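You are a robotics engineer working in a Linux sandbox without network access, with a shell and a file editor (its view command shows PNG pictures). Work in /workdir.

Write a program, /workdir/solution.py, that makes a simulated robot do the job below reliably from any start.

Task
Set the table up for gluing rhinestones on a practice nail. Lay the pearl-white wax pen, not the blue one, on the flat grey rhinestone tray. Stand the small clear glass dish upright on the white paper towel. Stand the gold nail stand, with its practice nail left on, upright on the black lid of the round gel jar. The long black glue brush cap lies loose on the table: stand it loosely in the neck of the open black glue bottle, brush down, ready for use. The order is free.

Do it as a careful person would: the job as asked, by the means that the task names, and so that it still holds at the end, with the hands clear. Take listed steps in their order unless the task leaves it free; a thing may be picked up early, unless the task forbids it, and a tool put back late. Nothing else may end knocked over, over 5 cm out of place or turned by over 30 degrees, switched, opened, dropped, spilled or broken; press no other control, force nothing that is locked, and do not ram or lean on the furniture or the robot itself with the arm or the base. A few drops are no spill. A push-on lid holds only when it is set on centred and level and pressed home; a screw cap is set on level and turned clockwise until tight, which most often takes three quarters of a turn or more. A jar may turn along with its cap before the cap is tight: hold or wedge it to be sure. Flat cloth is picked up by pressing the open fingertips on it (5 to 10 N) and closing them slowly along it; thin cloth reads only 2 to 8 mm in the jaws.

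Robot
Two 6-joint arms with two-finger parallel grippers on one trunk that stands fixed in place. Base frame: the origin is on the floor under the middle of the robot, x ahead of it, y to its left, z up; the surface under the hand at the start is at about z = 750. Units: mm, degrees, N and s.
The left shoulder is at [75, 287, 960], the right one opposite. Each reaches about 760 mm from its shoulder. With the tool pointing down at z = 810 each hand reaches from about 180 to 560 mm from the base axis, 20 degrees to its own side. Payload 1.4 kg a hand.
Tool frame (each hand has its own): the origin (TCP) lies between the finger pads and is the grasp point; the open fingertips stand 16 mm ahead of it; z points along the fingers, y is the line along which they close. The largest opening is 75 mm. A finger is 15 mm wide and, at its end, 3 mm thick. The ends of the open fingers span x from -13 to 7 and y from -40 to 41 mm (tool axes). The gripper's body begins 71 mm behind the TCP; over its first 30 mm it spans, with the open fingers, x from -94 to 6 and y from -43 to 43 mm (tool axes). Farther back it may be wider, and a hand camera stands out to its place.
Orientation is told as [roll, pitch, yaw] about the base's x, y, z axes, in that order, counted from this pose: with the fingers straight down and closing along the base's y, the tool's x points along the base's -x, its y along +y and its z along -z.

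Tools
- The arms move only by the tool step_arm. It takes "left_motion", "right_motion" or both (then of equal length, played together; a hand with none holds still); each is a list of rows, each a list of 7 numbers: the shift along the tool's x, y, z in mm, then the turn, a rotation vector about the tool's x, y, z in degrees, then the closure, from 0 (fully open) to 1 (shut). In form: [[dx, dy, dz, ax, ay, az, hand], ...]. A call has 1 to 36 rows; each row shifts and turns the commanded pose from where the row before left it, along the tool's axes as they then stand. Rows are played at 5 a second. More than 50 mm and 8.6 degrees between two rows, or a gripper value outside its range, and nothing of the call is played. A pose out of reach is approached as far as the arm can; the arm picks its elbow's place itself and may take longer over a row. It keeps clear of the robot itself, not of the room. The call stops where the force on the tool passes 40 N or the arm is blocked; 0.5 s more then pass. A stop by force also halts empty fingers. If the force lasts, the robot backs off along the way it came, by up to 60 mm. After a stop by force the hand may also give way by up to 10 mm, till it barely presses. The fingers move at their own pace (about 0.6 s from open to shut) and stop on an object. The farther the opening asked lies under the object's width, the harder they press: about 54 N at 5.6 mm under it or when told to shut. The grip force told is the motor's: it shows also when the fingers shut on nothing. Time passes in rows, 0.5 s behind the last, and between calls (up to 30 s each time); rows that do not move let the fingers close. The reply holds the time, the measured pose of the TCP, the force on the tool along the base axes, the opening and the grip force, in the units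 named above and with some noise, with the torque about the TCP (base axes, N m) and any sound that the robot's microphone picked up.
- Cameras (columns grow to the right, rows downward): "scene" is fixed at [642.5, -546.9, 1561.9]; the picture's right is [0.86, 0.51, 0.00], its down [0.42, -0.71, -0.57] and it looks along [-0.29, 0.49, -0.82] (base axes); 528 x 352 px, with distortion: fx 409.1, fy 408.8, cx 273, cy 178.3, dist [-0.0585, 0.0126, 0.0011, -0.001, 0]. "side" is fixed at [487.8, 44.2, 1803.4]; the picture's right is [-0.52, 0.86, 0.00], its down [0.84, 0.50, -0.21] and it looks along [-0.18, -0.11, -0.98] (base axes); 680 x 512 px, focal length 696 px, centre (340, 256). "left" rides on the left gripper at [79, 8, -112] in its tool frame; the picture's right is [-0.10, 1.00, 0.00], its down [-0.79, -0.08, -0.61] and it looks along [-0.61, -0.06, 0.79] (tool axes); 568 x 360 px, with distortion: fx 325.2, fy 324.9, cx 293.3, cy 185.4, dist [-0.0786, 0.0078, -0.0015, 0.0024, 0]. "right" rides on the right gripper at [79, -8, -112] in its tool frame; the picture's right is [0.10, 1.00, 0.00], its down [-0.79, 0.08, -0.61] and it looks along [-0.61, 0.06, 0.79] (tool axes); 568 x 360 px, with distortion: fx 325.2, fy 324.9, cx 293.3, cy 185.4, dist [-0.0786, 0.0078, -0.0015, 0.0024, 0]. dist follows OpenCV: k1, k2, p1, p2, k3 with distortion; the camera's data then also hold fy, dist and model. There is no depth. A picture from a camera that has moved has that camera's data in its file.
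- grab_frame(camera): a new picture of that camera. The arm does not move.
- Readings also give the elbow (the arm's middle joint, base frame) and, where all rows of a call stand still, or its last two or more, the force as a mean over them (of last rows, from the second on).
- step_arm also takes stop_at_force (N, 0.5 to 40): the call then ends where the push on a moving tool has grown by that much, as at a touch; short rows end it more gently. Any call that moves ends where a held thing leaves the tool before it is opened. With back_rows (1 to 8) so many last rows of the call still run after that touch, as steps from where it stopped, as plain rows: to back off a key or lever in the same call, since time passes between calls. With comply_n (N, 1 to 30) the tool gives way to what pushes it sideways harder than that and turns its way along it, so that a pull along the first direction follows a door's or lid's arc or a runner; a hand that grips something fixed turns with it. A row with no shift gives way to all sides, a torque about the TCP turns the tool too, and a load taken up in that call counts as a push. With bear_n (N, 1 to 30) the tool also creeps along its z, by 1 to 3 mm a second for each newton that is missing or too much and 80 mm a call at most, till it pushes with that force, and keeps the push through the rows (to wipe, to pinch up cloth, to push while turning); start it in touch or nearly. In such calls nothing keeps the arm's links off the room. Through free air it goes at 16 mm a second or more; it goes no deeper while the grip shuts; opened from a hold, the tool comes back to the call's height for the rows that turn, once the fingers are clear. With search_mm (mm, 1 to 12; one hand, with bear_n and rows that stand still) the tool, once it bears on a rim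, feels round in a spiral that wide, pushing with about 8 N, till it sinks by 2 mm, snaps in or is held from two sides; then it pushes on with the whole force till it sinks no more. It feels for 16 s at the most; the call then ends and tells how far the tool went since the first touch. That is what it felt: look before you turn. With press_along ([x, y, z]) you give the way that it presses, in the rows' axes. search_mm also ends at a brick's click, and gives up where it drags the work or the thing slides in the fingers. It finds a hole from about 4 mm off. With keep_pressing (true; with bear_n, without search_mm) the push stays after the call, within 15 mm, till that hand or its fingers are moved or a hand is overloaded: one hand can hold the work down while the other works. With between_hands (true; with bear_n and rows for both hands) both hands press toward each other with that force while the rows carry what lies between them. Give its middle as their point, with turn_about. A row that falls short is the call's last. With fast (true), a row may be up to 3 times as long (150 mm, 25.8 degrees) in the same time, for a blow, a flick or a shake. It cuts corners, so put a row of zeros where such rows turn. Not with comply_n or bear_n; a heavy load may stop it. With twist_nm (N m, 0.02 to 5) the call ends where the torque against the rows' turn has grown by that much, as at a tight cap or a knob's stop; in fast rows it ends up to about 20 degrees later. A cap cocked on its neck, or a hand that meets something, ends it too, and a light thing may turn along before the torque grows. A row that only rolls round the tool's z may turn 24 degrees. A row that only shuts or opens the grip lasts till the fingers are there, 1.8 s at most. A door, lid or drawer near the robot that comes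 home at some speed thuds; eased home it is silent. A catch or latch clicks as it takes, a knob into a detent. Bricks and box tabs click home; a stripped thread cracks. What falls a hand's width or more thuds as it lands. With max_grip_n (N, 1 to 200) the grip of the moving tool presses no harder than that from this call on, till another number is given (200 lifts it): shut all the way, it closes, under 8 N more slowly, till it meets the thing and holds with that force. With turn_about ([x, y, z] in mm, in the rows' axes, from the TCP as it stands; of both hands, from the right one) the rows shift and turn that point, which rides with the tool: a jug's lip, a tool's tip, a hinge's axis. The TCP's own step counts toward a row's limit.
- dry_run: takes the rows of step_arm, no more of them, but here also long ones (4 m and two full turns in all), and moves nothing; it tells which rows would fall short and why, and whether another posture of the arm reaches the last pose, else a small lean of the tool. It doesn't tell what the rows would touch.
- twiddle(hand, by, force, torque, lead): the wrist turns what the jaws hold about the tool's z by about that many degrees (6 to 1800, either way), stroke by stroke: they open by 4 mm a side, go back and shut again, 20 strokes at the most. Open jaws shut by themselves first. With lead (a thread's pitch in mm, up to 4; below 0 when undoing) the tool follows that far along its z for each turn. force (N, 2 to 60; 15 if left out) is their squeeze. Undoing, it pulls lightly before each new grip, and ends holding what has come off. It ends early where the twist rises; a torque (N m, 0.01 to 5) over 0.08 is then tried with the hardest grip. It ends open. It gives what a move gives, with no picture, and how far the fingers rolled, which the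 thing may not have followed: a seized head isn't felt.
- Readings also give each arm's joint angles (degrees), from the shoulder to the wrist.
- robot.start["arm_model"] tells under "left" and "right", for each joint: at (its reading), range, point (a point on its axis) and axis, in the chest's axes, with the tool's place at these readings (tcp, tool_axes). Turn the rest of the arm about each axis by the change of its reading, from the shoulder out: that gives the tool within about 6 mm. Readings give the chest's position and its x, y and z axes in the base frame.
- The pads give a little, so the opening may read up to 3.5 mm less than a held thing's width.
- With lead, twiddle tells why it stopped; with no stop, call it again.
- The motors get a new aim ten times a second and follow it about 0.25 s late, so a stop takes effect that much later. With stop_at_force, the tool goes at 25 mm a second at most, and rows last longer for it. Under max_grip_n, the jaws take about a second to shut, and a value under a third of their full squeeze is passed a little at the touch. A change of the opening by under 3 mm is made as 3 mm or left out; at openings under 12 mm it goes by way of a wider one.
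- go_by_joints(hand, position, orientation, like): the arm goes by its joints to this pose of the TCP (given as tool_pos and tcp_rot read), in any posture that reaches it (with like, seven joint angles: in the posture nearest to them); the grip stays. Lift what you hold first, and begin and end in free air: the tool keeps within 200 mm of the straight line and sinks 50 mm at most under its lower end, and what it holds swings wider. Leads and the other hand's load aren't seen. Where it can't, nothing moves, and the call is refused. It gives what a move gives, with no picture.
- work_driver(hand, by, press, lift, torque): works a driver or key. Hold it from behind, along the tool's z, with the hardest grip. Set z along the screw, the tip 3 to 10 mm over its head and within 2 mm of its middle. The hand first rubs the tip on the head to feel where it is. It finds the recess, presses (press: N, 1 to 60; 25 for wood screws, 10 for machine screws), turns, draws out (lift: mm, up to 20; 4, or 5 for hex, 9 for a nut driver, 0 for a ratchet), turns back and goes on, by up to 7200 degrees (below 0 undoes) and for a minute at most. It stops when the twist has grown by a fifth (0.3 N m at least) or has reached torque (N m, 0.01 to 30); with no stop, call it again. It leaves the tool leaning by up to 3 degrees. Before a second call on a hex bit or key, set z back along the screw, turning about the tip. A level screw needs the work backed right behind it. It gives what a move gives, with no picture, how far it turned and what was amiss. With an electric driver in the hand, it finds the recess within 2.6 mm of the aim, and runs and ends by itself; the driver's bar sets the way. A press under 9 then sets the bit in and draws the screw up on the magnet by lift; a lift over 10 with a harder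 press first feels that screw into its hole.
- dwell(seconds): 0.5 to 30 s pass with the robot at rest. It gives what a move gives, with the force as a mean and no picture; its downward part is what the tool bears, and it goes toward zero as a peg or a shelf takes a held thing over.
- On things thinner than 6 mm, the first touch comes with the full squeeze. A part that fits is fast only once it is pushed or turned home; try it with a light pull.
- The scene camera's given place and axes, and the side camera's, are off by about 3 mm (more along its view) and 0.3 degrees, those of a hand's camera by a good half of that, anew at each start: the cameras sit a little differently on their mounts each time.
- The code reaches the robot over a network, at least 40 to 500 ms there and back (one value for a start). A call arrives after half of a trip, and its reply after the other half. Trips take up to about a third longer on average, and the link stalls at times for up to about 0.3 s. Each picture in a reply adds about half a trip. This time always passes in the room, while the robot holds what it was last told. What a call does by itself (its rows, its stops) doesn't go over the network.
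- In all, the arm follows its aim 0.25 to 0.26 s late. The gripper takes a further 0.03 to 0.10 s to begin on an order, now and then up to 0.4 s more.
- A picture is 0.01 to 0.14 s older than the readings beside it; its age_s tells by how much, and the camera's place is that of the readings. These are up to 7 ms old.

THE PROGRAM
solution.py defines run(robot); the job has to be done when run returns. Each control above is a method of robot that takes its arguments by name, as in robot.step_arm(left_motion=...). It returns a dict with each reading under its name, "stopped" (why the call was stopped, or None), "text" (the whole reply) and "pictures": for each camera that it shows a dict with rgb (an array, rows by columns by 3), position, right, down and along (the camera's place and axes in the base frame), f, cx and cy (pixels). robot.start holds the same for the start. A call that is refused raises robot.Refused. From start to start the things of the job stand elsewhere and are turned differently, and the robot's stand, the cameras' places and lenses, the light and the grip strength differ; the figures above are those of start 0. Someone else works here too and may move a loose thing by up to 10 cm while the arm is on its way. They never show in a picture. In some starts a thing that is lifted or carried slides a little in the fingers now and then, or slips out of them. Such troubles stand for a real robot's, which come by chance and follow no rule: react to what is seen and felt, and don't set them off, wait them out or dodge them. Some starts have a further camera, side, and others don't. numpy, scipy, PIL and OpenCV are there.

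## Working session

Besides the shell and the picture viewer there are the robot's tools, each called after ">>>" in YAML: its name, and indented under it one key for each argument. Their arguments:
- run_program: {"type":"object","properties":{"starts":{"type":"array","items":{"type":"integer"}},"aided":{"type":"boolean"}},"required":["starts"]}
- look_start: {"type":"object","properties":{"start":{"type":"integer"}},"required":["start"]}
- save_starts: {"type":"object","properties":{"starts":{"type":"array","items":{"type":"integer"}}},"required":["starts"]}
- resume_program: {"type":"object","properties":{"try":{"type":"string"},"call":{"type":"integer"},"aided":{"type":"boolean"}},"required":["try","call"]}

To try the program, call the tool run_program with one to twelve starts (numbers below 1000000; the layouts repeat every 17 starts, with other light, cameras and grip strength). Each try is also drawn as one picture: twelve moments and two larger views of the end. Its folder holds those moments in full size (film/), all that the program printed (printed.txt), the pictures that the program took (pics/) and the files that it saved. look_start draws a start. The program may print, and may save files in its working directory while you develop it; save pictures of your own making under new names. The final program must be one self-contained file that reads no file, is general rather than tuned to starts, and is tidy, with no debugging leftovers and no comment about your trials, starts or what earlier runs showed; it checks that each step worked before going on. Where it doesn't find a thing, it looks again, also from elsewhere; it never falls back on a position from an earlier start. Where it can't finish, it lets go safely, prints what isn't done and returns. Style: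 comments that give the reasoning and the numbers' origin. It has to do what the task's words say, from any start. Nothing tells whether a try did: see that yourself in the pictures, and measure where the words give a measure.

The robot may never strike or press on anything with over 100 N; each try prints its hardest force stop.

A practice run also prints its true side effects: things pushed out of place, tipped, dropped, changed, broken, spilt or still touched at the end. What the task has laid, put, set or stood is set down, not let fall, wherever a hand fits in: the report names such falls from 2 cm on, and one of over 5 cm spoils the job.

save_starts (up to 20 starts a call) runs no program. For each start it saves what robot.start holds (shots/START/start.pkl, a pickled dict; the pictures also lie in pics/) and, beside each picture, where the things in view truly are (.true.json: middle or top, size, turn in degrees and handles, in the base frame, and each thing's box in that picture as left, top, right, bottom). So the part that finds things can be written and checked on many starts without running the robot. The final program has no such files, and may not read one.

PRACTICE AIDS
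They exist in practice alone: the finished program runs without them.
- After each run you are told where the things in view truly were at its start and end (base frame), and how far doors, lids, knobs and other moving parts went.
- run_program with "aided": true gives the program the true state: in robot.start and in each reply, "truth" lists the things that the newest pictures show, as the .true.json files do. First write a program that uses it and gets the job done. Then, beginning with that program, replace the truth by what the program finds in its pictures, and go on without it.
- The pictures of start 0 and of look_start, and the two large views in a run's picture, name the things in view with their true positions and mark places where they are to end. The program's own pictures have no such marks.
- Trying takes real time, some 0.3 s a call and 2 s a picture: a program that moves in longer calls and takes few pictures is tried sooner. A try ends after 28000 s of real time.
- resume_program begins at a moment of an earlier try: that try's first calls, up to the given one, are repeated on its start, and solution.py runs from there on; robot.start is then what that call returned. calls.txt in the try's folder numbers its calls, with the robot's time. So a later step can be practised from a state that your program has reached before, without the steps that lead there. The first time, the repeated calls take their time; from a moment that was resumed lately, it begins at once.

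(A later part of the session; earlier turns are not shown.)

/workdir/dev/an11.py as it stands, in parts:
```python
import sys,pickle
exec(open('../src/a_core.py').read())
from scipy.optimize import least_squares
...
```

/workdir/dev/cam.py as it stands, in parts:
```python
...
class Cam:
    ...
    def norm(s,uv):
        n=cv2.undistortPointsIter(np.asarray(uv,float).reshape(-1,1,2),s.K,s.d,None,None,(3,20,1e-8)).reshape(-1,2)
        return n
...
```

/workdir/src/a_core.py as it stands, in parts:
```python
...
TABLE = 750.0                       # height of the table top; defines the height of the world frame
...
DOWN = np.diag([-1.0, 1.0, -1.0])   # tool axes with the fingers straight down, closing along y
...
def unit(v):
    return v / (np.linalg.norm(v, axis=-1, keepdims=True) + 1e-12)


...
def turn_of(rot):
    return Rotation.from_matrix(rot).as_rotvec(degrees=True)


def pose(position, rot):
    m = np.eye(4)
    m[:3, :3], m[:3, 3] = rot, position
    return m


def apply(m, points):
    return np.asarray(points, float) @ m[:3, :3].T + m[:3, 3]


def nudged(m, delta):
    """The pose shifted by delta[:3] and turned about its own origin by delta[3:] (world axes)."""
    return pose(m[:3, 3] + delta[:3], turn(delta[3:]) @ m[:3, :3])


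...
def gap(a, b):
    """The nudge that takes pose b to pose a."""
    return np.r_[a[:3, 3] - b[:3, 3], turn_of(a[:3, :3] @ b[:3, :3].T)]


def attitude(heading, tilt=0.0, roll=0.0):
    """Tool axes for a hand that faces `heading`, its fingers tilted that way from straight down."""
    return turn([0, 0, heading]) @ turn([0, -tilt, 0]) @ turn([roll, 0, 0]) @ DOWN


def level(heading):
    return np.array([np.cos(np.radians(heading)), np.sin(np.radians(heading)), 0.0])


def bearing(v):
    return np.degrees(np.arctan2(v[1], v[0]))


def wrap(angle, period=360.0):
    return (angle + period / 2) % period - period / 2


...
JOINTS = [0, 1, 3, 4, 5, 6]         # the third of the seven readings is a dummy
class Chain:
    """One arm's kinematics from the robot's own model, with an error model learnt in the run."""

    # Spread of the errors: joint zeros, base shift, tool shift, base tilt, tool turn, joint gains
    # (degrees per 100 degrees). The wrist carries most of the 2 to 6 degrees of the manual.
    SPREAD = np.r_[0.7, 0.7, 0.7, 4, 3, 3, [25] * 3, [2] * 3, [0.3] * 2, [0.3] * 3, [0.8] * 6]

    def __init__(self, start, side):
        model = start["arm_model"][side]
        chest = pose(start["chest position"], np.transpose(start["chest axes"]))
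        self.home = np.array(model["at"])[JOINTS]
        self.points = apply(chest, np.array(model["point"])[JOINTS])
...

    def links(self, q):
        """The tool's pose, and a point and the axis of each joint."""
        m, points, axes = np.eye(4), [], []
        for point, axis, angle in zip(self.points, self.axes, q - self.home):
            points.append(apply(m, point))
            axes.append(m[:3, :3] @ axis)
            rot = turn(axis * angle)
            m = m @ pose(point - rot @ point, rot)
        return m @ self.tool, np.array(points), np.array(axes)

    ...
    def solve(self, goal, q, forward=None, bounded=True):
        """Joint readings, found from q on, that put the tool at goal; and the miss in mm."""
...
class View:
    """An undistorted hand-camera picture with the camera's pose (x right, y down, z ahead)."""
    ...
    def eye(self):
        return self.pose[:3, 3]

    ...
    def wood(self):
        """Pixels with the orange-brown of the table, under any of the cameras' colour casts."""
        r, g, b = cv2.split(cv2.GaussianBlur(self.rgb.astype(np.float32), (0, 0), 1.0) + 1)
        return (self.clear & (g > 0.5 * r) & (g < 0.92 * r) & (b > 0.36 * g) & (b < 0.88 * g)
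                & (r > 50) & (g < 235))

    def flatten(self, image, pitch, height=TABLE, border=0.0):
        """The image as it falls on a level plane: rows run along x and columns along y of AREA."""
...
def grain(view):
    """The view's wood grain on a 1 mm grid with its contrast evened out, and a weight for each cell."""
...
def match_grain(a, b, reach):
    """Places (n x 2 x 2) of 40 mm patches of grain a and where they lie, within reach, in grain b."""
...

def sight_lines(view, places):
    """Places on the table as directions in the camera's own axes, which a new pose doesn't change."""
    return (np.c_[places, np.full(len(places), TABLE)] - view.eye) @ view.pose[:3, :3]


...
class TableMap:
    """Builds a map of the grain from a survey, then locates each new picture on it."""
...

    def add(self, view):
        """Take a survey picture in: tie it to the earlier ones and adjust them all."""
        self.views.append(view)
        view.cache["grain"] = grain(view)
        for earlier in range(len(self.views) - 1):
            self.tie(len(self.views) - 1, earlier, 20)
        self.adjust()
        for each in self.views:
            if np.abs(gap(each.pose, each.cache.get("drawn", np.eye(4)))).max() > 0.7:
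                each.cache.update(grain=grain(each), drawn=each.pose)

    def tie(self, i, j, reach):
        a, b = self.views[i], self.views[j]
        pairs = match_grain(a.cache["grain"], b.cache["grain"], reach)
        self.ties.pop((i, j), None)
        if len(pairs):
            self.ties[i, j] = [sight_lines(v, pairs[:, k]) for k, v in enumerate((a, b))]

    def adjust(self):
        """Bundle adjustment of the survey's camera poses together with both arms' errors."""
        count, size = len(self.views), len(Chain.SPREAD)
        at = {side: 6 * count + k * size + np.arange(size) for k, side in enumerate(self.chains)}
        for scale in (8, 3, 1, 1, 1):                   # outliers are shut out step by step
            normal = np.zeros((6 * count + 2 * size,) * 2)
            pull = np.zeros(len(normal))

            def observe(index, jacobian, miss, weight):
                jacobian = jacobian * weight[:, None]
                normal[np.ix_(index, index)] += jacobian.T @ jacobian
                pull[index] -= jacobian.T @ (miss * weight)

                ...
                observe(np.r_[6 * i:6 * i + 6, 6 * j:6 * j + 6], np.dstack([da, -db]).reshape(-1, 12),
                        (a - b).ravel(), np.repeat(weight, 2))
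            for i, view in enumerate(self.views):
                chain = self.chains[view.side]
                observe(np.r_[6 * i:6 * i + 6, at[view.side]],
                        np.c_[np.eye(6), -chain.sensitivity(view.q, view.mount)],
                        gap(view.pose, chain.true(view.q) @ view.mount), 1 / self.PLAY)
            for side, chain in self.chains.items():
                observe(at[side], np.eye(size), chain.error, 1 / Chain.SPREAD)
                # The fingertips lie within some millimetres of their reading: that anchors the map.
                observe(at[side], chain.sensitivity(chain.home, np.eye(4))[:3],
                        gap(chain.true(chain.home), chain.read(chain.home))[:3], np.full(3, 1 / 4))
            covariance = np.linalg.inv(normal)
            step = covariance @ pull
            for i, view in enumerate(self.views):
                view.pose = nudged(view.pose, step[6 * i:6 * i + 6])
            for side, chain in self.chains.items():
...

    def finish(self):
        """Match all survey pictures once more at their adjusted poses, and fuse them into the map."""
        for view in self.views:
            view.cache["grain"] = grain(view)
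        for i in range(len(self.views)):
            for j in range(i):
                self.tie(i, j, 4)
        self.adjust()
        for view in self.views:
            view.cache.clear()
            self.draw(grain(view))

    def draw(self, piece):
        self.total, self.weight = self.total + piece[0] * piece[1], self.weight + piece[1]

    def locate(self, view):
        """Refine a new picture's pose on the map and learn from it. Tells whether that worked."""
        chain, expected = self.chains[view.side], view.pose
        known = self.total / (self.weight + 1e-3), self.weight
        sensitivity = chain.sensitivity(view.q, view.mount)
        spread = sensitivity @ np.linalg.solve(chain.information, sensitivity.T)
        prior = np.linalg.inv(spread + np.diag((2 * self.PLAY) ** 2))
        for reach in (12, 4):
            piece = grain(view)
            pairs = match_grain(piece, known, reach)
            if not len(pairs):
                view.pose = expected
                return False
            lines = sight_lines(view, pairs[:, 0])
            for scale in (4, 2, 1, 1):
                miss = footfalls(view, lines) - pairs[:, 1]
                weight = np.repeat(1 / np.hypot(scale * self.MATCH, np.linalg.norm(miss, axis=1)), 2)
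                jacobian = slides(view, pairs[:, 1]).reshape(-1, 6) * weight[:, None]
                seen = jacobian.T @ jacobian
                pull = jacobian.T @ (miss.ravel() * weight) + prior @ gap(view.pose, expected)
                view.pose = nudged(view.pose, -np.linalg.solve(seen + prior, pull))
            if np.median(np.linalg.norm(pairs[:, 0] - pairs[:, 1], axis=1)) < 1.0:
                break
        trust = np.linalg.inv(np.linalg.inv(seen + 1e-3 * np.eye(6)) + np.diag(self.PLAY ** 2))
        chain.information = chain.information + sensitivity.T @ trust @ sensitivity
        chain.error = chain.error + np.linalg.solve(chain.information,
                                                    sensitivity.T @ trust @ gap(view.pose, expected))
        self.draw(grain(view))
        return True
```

```bash
cd /workdir; python - <<'E'
s=open('src/a_core.py').read()

s=s.replace('''def level(heading):''','''def angles_of(rot):
    """The heading, tilt and roll of these tool axes."""
    return Rotation.from_matrix(rot @ DOWN).as_euler("ZYX", degrees=True) * [1, -1, 1]


def level(heading):''')

old=s[s.index("    # Spread of the errors"):s.index("    def links(self, q):")]
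new='''    # The errors: joint zeros, base shift, tool shift, base tilt, tool turn and joint gains (degrees
    # per 100 degrees). The wrist carries most of the manual's 2 to 6 degrees, and the base shift
    # goes with it. The means are the arms' sag, from calibrating them against the table.
    MEAN = np.r_[0, 0.7, 0, 0, 0, 0, 0, 0, -3, 0, 0, -2, 0, -1.15, 0, 0, 0, -0.5, 0, -0.5, -1, -0.9, 0]
    SPREAD = np.r_[0.7, 0.7, 0.7, 4, 3, 3, [25] * 3, [2] * 3, [0.3] * 2, [0.3] * 3, [0.4] * 6]

    def __init__(self, start, side):
        model = start["arm_model"][side]
        chest = pose(start["chest position"], np.transpose(start["chest axes"]))
        self.home = np.array(model["at"])[JOINTS]
        self.points = apply(chest, np.array(model["point"])[JOINTS])
        self.axes = unit(np.array(model["axis"])[JOINTS] @ chest[:3, :3].T)
        axes = Rotation.from_matrix(np.transpose(model["tool_axes"])).as_matrix()
        self.tool = chest @ pose(model["tcp"], axes)
        # Stay off the stops by more than the joints' lag, and well off the stretched elbow.
        self.low, self.high = np.array(model["range"])[JOINTS].T + [[5, 5, 25, 5, 8, 6], [-5, -5, -15, -5, -8, -6]]
        self.error = self.MEAN.copy()
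        self.information = np.diag(self.SPREAD ** -2.0)

'''
s=s.replace(old,new)
s=s.replace("observe(at[side], np.eye(size), chain.error, 1 / Chain.SPREAD)","observe(at[side], np.eye(size), chain.error - Chain.MEAN, 1 / Chain.SPREAD)")

old=s[s.index("    def add(self, view):"):s.index("    def adjust(self):")]
new='''    def add(self, view):
        """Take a survey picture in: tie it to the earlier ones and adjust them all."""
        self.views.append(view)
        self.tie(len(self.views) - 1, 20)
        self.adjust()

    def grain_of(self, index):
        view = self.views[index]
        if np.abs(gap(view.pose, view.cache.get("drawn at", np.eye(4)))).max() > 0.3:
            view.cache.update({"grain": grain(view), "drawn at": view.pose})
        return view.cache["grain"]

    def tie(self, i, reach):
        """Match picture i with the five others that share the most table with it."""
        masks = [view.flatten(view.wood().astype(np.float32), 8.0) for view in self.views]
        shared = [(masks[i] * mask).sum() * (j != i) for j, mask in enumerate(masks)]
        for j in np.argsort(shared)[::-1][:min(5, len(shared) - 1)]:
            pairs = match_grain(self.grain_of(i), self.grain_of(j), reach)
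            self.ties.pop((j, i), None)
            if len(pairs):
                self.ties[i, j] = [sight_lines(self.views[k], pairs[:, n], self.views[k].cache["drawn at"])
                                   for n, k in enumerate((i, j))]

'''
s=s.replace(old,new)
old=s[s.index("    def finish(self):"):s.index("    def draw(self, piece):")]
new='''    def finish(self):
        """Match all survey pictures once more at their adjusted poses, and fuse them into the map."""
        self.ties = {}
        for i in range(len(self.views)):
            self.tie(i, 8)
        self.adjust()
        tied = {k for pair in self.ties for k in pair}
        self.views = [view for k, view in enumerate(self.views) if k in tied]
        for view in self.views:
            view.cache.clear()
            self.draw(grain(view))

'''
s=s.replace(old,new)
s=s.replace('''def sight_lines(view, places):
    """Places on the table as directions in the camera's own axes, which a new pose doesn't change."""
    return (np.c_[places, np.full(len(places), TABLE)] - view.eye) @ view.pose[:3, :3]
''','''def sight_lines(camera, places):
    """Places on the table as directions in the camera's own axes, which a new pose doesn't change."""
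    return (np.c_[places, np.full(len(places), TABLE)] - camera[:3, 3]) @ camera[:3, :3]
''')
s=s.replace('''                self.ties[i, j] = [sight_lines(self.views[k], pairs[:, n], self.views[k].cache["drawn at"])
                                   for n, k in enumerate((i, j))]
''','''                self.ties[i, j] = [sight_lines(self.views[k].cache["drawn at"], pairs[:, n])
                                   for n, k in enumerate((i, j))]
''')
s=s.replace("lines = sight_lines(view, pairs[:, 0])","lines = sight_lines(view.pose, pairs[:, 0])")
open('src/a_core.py','w').write(s)
E
cat > src/c_arm.py <<'E'


# ---------------------------------------------------------------------------------------------
# Moving one arm. Goals are true poses; the commands are the readings that go with them.
# ---------------------------------------------------------------------------------------------

class Setback(Exception):
    """A step didn't go as planned; the message tells what was seen or felt."""


def camera_pose(picture):
    axes = np.transpose([picture["right"], picture["down"], picture["along"]])
    return pose(picture["position"], Rotation.from_matrix(axes).as_matrix())


class Arm:
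    WIDEST = 75.0                                       # largest opening of the gripper
    LAG = np.array([0.17, 0.65, 0.5, 0.4, 0.33, 0.3])   # how far friction lets each joint trail

    def __init__(self, robot, side):
        self.robot, self.side, self.outward = robot, side, 1 if side == "left" else -1
        self.chain = Chain(robot.start, side)
        self.q, self.opening, self.drift = self.chain.home, self.WIDEST, np.zeros(6)
        self.take(robot.start)
        self.command = self.chain.read(self.q)
        self.mount = np.linalg.inv(self.command) @ camera_pose(robot.start["pictures"][side])

    def take(self, reply):
        rot = Rotation.from_euler("xyz", reply[self.side + "_tcp_rot"], degrees=True).as_matrix() @ DOWN
        near = np.array(reply[self.side + "_joint angles"])[JOINTS]
        self.q = self.chain.solve(pose(reply[self.side + "_tool_pos"], rot), near, self.chain.read, False)[0]
        self.width = reply[self.side + "_width"]

    def true(self, q):
        return nudged(self.chain.true(q), self.drift)

    @property
    def here(self):
        return self.true(self.q)

    def view(self, picture=None):
        picture = picture or self.robot.grab_frame(camera=self.side)["pictures"][self.side]
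        read = camera_pose(picture) @ np.linalg.inv(self.mount)
        self.q = self.chain.solve(read, self.q, self.chain.read, False)[0]
        return View(picture, self.side, self.q, self.width, self.mount, self.chain.true(self.q))

    def stance(self, m):
        """A pose as position, heading, tilt and roll, the heading within half a turn of the arm's."""
        heading, tilt, roll = angles_of(m[:3, :3])
        azimuth = bearing(m[:3, 3] - self.chain.points[0])
        return np.r_[m[:3, 3], azimuth + wrap(heading - azimuth), tilt, roll]

    def guess(self, goal):
        """Joint angles near enough to the goal for the solver to start from."""
        azimuth = bearing(goal[:3, 3] - self.chain.points[0])
        twist = wrap(angles_of(goal[:3, :3])[0] - azimuth)
        return np.array([self.outward * -azimuth, 20, 95, 50, 90, self.outward * twist])

    def reaches(self, goal):
        """The stops act on the true angles and the robot's own check on the read ones: try both."""
        return all(self.chain.solve(goal, self.guess(goal), forward)[1] < 0.5
                   for forward in (self.chain.read, self.chain.true))

    def way(self, start, goal, step):
        """Evenly spaced poses from start (left out) to goal, a step or a fifth of it in degrees apart."""
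        a, b = self.stance(start), self.stance(goal)
        count = int(max(np.linalg.norm((b - a)[:3]) / step, np.abs(b - a)[3:].sum() / (step / 5))) + 1
        return [pose(s[:3], attitude(*s[3:])) for s in np.linspace(a, b, count + 1)[1:]]

    def play(self, commands, rest=2, **options):
        """Send commanded poses as rows, then rest for so many rows."""
        rows, last = [], self.command
        for m in commands + [commands[-1] if commands else last] * rest:
            step = np.linalg.inv(last) @ m
            rows.append([*map(float, np.r_[step[:3, 3], turn_of(step[:3, :3])]), 1 - self.opening / self.WIDEST])
            last = m
        self.command = last
        for first in range(0, len(rows), 36):
            reply = self.robot.step_arm(**{self.side + "_motion": rows[first:first + 36]}, **options)
            self.take(reply)
            if reply["stopped"] or "out of reach" in reply["text"]:
                self.command = self.chain.read(self.q)
                raise Setback(f"the {self.side} arm was stopped: {reply['stopped'] or 'out of reach'}")

    def move(self, *goals, step=30.0, rest=2):
        """Go through the goals in straight lines, or as near to them as the arm reaches."""
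        commands, last, q = [], self.command, self.q
        for goal in goals:
            end = self.chain.read(self.chain.solve(goal, self.guess(goal), self.true)[0])
            for m in self.way(last, end, step):
                q = self.chain.solve(m, q, self.chain.read)[0]
                commands.append(self.chain.read(q))
            last = end
        self.play(commands, rest)

    def grip(self, opening, **options):
        self.opening = opening
        self.play([], 3, **options)
E
cat > dev/t_guess.py <<'E'
import pickle
exec(open('../src/a_core.py').read()); exec(open('../src/c_arm.py').read())
np.set_printoptions(precision=2,suppress=True,linewidth=190,sign=' ',floatmode='fixed')
class R: start=pickle.load(open('../shots/0/start.pkl','rb'))
import time
for h in ('left','right'):
    a=Arm(R,h); print(a.chain.axes)
    for p,o in (((400,0,800),(0,0,0)),((400,0,800),(40,0,0)),((400,0,800),(-40,0,0)),((400,0,840),(0,60,0))):
        g=pose(p,attitude(*o)); t=time.time(); q,m=a.chain.solve(g,a.chain.home,a.chain.read); print(h,o,q,round(m,2),a.guess(g),round(time.time()-t,4))
E
cd dev; python t_guess.py
```

```text
[[ 0.00  0.00 -1.00]
 [ 0.66  0.75  0.00]
 [ 0.66  0.75  0.00]
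 [ 0.66  0.75  0.00]
 [ 0.75 -0.66  0.00]
 [-0.01 -0.00  1.00]]
left (0, 0, 0) [ 38.00  57.53  60.35  62.12  90.00  37.98] 0.0 [ 41.40  20.00  95.00  50.00  90.00  41.40] 0.0059
left (40, 0, 0) [ 36.02  50.95  72.77  56.28  90.00  76.00] 0.0 [ 41.40  20.00  95.00  50.00  90.00  81.40] 0.0091
left (-40, 0, 0) [ 41.29  60.63  54.39  64.98  90.01   1.27] 0.0 [ 41.40  20.00  95.00  50.00  90.00   1.40] 0.0062
left (0, 60, 0) [ 53.99  27.60 122.02 -15.14 134.46  34.51] 0.0 [ 41.40  20.00  95.00  50.00  90.00  41.40] 0.0062
[[ 0.00  0.00  1.00]
 [-0.46  0.89  0.00]
 [-0.46  0.89  0.00]
 [-0.46  0.89  0.00]
 [-0.89 -0.46 -0.01]
 [ 0.01  0.01 -1.00]]
right (0, 0, 0) [ 37.98  57.52  60.38  62.10  90.00  38.01] 0.0 [ 41.43  20.00  95.00  50.00  90.00  41.43] 0.0033
right (40, 0, 0) [ 41.28  60.63  54.41  64.96  90.00   1.30] 0.0 [ 41.43  20.00  95.00  50.00  90.00   1.43] 0.0033
right (-40, 0, 0) [ 36.01  50.95  72.79  56.26  90.00  76.03] 0.0 [ 41.43  20.00  95.00  50.00  90.00  81.43] 0.004
right (0, 60, 0) [ 53.98  27.60 121.99 -15.10 134.48  34.54] 0.0 [ 41.43  20.00  95.00  50.00  90.00  41.43] 0.0078
```

```bash
cd /workdir; cat > src/d_job.py <<'E'


# ---------------------------------------------------------------------------------------------
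# The job.
# ---------------------------------------------------------------------------------------------

# Viewpoints for the left hand (x, y, z, heading, tilt, roll); the right hand's are their mirror
# images. They overlap widely and differ in every angle, which is what shows the arm's errors.
PARKED = (250, 330, 950, 10, 0, 0)
SURVEY = [PARKED, (235, 130, 940, 0, 0, 0), (340, 70, 920, -25, 3, 8), (440, 120, 915, -5, 14, 0),
          (420, 200, 900, -85, 5, -10), (370, 330, 930, -35, 0, 0), (450, 300, 920, 20, 10, -8),
          (370, 220, 920, 65, 0, 5)]


class Job:
    def __init__(self, robot):
        self.robot = robot
        self.arms = [Arm(robot, side) for side in ("left", "right")]
        self.table = TableMap({arm.side: arm.chain for arm in self.arms})

    @staticmethod
    def viewpoint(arm, stance):
        x, y, z, heading, tilt, roll = np.multiply(stance, [1, arm.outward, 1, arm.outward, 1, arm.outward])
        return pose([x, y, z], attitude(heading, tilt, roll))

    def survey(self):
        """Calibrate both arms against the table's grain and picture all of the work area."""
        for arm in self.arms:
            # A short first step keeps the two pictures alike however far the wrist is off.
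            self.table.add(arm.view(self.robot.start["pictures"][arm.side]))
            arm.move(nudged(arm.here, np.array([-20, 45 * arm.outward, -35, 0, 0, 0])), rest=4)
            self.table.add(arm.view())
            arm.move(self.viewpoint(arm, PARKED), step=40)
        for arm in self.arms:
            for stance in SURVEY:
                arm.move(self.viewpoint(arm, stance), step=40, rest=4)
                self.table.add(arm.view())
            arm.move(self.viewpoint(arm, PARKED), step=40)
        self.table.finish()
E
cat > dev/harness.py <<'E'


# ===== development harness =====
import pickle, time, traceback
np.set_printoptions(precision=2, suppress=True, linewidth=190, sign=' ', floatmode='fixed')
LOG = []
class Proxy:
    def __init__(s, robot): s._r = robot; s.start = robot.start; s.Refused = robot.Refused; s.truth = {}; s.note(robot.start)
    def note(s, r):
        for t in r.get('truth') or []: s.truth[t['name']] = t
    def __getattr__(s, name):
        def call(**kw):
            r = getattr(s._r, name)(**kw); LOG.append((name, kw, r)); s.note(r); return r
        return call
def run(robot):
    robot = Proxy(robot); t = time.time(); keep = {}
    try: experiment(robot, keep)
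    except Exception: traceback.print_exc(file=__import__('sys').stdout)
    finally:
        print('real', round(time.time() - t), 'cpu', round(time.process_time()), 'calls', len(LOG))
        pickle.dump(dict(start=robot.start, log=LOG, truth=robot.truth, **keep), open('log.pkl', 'wb'))
E
cat > dev/e1.py <<'E'
def experiment(robot, keep):
    job = Job(robot); job.survey()
    keep['poses'] = [(v.side, v.q, v.pose) for v in job.table.views]
    keep['errors'] = {a.side: a.chain.error for a in job.arms}
    print('views', len(job.table.views), 'ties', len(job.table.ties))
    for a in job.arms:
        r = np.array([gap(v.pose, a.chain.true(v.q) @ v.mount) for v in job.table.views if v.side == a.side])
        print(a.side, a.chain.error[:12], 'res', r.std(0))
E
cat > build.sh <<'E'
#!/bin/bash
# usage: build.sh [experiment file]; without one, the final program
cd /workdir
if [ -n "$1" ]; then cat src/[a-d]_*.py dev/harness.py "$1" > solution.py; else cat src/*.py > solution.py; fi
python -m py_compile solution.py && wc -l solution.py; rm -rf __pycache__
E
chmod +x build.sh; ./build.sh dev/e1.py
```

```text
581 solution.py
```

>>> run_program:
  starts: [11,0]
  aided: true

```text
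start 11: the program ran to its end; ended at 88 s after 40 calls; force stops 0; side effects: none; picture: runs/006_start11/film.png
truly, at the start (base frame, mm): pearl wax pen middle [385.0, -17.0, 755.0], turned 8.0 degrees; rhinestone tray middle [448.0, 139.0, 754.0], turned 106.0 degrees; dappen dish middle [471.0, 227.0, 764.0], turned 87.0 degrees; paper towel middle [569.0, 110.0, 751.0], its own corners [[606.0, 181.0, 750.0], [606.0, 181.0, 751.0], [641.0, 77.0, 751.0], [641.0, 77.0, 750.0]], 53% lying open; gold nail stand middle [500.0, -370.0, 768.0], turned 90.0 degrees; gel jar lid middle [546.0, -234.0, 789.0], turned 90.0 degrees; glue brush cap middle [467.0, -70.0, 759.0], turned 90.0 degrees; nail glue bottle middle [511.0, -141.0, 778.0], turned -145.0 degrees; nail drill handpiece middle [365.0, 197.0, 766.0], turned 90.0 degrees; primer brush cap middle [433.0, -275.0, 787.0], turned 98.0 degrees; handpiece cradle middle [365.0, 200.0, 761.0], turned 90.0 degrees; cotton swab middle [386.0, -279.0, 752.0], turned -168.0 degrees; primer bottle middle [433.0, -275.0, 774.0], turned 98.0 degrees; sanding band middle [365.0, 281.0, 766.0], turned to -0.0 degrees (shut 0.0, open 360.0); liner brush middle [474.0, -219.0, 755.0], turned 23.0 degrees; blue wax pen middle [433.0, -294.0, 756.0], turned -173.0 degrees
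truly, at the end (base frame, mm): pearl wax pen middle [385.0, -17.0, 755.0], turned 8.0 degrees; rhinestone tray middle [448.0, 139.0, 754.0], turned 106.0 degrees; dappen dish middle [471.0, 227.0, 764.0], turned 87.0 degrees; paper towel middle [569.0, 110.0, 751.0], its own corners [[606.0, 181.0, 750.0], [606.0, 181.0, 751.0], [641.0, 77.0, 751.0], [641.0, 77.0, 750.0]], 53% lying open; gold nail stand middle [500.0, -370.0, 768.0], turned 90.0 degrees; gel jar lid middle [546.0, -234.0, 789.0], turned 90.0 degrees; glue brush cap middle [467.0, -70.0, 759.0], turned 90.0 degrees; nail glue bottle middle [511.0, -141.0, 778.0], turned -145.0 degrees; sanding band middle [365.0, 281.0, 766.0], turned to -0.0 degrees (shut 0.0, open 360.0); primer brush cap middle [433.0, -275.0, 787.0], turned 98.0 degrees; cotton swab middle [386.0, -279.0, 752.0], turned -168.0 degrees; direction slider middle [403.0, -490.0, 825.0], slid to 0.0 (shut 0.0, open 14.0); nail drill handpiece middle [365.0, 197.0, 766.0], turned 90.0 degrees; handpiece cradle middle [365.0, 200.0, 761.0], turned 90.0 degrees; cherry brush cap middle [465.0, 335.0, 789.0], turned 76.0 degrees; primer bottle middle [433.0, -275.0, 774.0], turned 98.0 degrees
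truly, parts that move: sanding band turns from 0 (shut) to 360 (open) degrees: -0 at the start, -0 to -0 on the way, -0 at the end; direction slider slides from 0 (shut) to 14 (open) mm: 0 at the start, 0 to 0 on the way, 0 at the end; drill power switch turns from -13 (shut) to 13 (open) degrees: -13 at the start, -13 to -13 on the way, -13 at the end
views 20 ties 77
left [ 0.52  0.79 -0.15 -1.31 -0.32 -1.64 -2.63 10.42 -4.57  0.71 -0.23 -2.71] res [ 0.35  0.43  0.23  0.06  0.07  0.08]
right [ 0.15  0.26  0.29  6.98  0.25  0.61 27.31  7.91 -7.49 -0.52  1.11 -1.67] res [ 0.38  0.60  0.41  0.05  0.08  0.10]
real 100 cpu 40 calls 40

start 0: the program ran to its end; ended at 88 s after 40 calls; force stops 0; side effects: none; picture: runs/006_start0/film.png
truly, at the start (base frame, mm): pearl wax pen middle [299.0, -76.0, 755.0], turned -68.0 degrees; rhinestone tray middle [399.0, 86.0, 754.0], turned -100.0 degrees; dappen dish middle [353.0, 312.0, 764.0], turned -31.0 degrees; paper towel middle [519.0, 111.0, 751.0], its own corners [[556.0, 181.0, 750.0], [556.0, 181.0, 751.0], [591.0, 77.0, 751.0], [591.0, 77.0, 750.0]], 53% lying open; gold nail stand middle [450.0, -370.0, 768.0], turned 90.0 degrees; gel jar lid middle [496.0, -234.0, 789.0], turned 90.0 degrees; glue brush cap middle [418.0, -70.0, 759.0], turned 90.0 degrees; nail glue bottle middle [497.0, -60.0, 778.0], turned 126.0 degrees; primer brush cap middle [383.0, -275.0, 787.0], turned 98.0 degrees; nail drill handpiece middle [315.0, 197.0, 766.0], turned 90.0 degrees; primer bottle middle [383.0, -275.0, 774.0], turned 98.0 degrees; handpiece cradle middle [315.0, 200.0, 761.0], turned 90.0 degrees; cotton swab middle [336.0, -279.0, 752.0], turned -168.0 degrees; liner brush middle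 [424.0, -219.0, 755.0], turned 23.0 degrees; blue wax pen middle [383.0, -294.0, 756.0], turned -173.0 degrees; sanding band middle [315.0, 281.0, 766.0], turned to -0.0 degrees (shut 0.0, open 360.0)
truly, at the end (base frame, mm): pearl wax pen middle [299.0, -76.0, 755.0], turned -68.0 degrees; rhinestone tray middle [399.0, 86.0, 754.0], turned -100.0 degrees; dappen dish middle [353.0, 312.0, 764.0], turned -31.0 degrees; paper towel middle [519.0, 111.0, 751.0], its own corners [[556.0, 181.0, 750.0], [556.0, 181.0, 751.0], [591.0, 77.0, 751.0], [591.0, 77.0, 750.0]], 53% lying open; gold nail stand middle [450.0, -370.0, 768.0], turned 90.0 degrees; gel jar lid middle [496.0, -234.0, 789.0], turned 90.0 degrees; glue brush cap middle [418.0, -70.0, 759.0], turned 90.0 degrees; nail glue bottle middle [497.0, -60.0, 778.0], turned 126.0 degrees; sanding band middle [315.0, 281.0, 766.0], turned to -0.0 degrees (shut 0.0, open 360.0); primer brush cap middle [383.0, -275.0, 787.0], turned 98.0 degrees; cherry brush cap middle [415.0, 335.0, 789.0], turned 76.0 degrees; cotton swab middle [336.0, -279.0, 752.0], turned -168.0 degrees; direction slider middle [353.0, -490.0, 825.0], slid to 0.0 (shut 0.0, open 14.0); primer bottle middle [383.0, -275.0, 774.0], turned 98.0 degrees; rose brush cap middle [423.0, 385.0, 789.0], turned 84.0 degrees; blue wax pen middle [383.0, -294.0, 756.0], turned -173.0 degrees
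truly, parts that move: sanding band turns from 0 (shut) to 360 (open) degrees: -0 at the start, -0 to -0 on the way, -0 at the end; direction slider slides from 0 (shut) to 14 (open) mm: 0 at the start, 0 to 0 on the way, 0 at the end; drill power switch turns from -13 (shut) to 13 (open) degrees: -13 at the start, -13 to -13 on the way, -13 at the end
views 20 ties 75
left [ 0.30  0.70 -0.32 -0.60  1.37  1.80 -6.04  5.58 -4.58 -2.01  0.36 -2.32] res [ 0.48  0.47  0.26  0.05  0.08  0.12]
right [ 0.24  0.04  0.32  5.02  0.19  2.56 21.75  4.34 -6.19  0.98 -0.57 -3.73] res [ 0.33  0.48  0.29  0.05  0.06  0.11]
real 98 cpu 40 calls 40
```

```bash
cd /workdir; python - <<'E'
s=open('src/d_job.py').read()
s+='''
    def look(self, arm):
        """A new picture, located on the table; the arm's true pose follows from it."""
        view = arm.view()
        view.located = self.table.locate(view)
        arm.drift = gap(view.tool, arm.chain.true(view.q))
        return view
'''
open('src/d_job.py','w').write(s)
E
cat > dev/e2.py <<'E'
def experiment(robot, keep):
    job = Job(robot); job.survey()
    keep['survey'] = list(job.table.views); keep['close'] = []
    keep['errors'] = {a.side: a.chain.error for a in job.arms}
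    print('views', len(job.table.views), 'ties', len(job.table.ties))
    L, R = job.arms; out = []
    for arm, names in ((L, ['dappen dish', 'paper towel', 'rhinestone tray', 'pearl wax pen', 'nail glue bottle']), (R, ['gold nail stand', 'gel jar lid', 'nail glue bottle', 'glue brush cap'])):
        for n in names:
            if n not in robot.truth: print('no', n); continue
            p = np.array(robot.truth[n]['centre']); az = bearing(p - arm.chain.points[0])
            for tilt in (0, 10, 20, 30, 40):
                rot = attitude(az * 0.7, tilt); g = pose(p - 110 * rot[:, 2], rot)
                if arm.reaches(g): break
            arm.move(g, step=40, rest=4); before = arm.chain.error.copy(); v = job.look(arm); keep['close'].append((n, v))
            out.append(np.abs(arm.drift[:3]).max() if v.located else 99)
        arm.move(job.viewpoint(arm, PARKED), step=40)
    print('drift', np.array(out))
    for k in ('survey', 'close'): keep[k] = [vars(v) if k == 'survey' else (v[0], vars(v[1])) for v in keep[k]]
    keep['map'] = (job.table.total, job.table.weight)
    LOG[:] = [(n, kw, {k: v for k, v in r.items() if k != 'pictures'}) for n, kw, r in LOG]
E
./build.sh dev/e2.py; df -h /workdir | tail -1
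```

```text
600 solution.py
/dev/vda        252G  1.7G   80G   3% /
```

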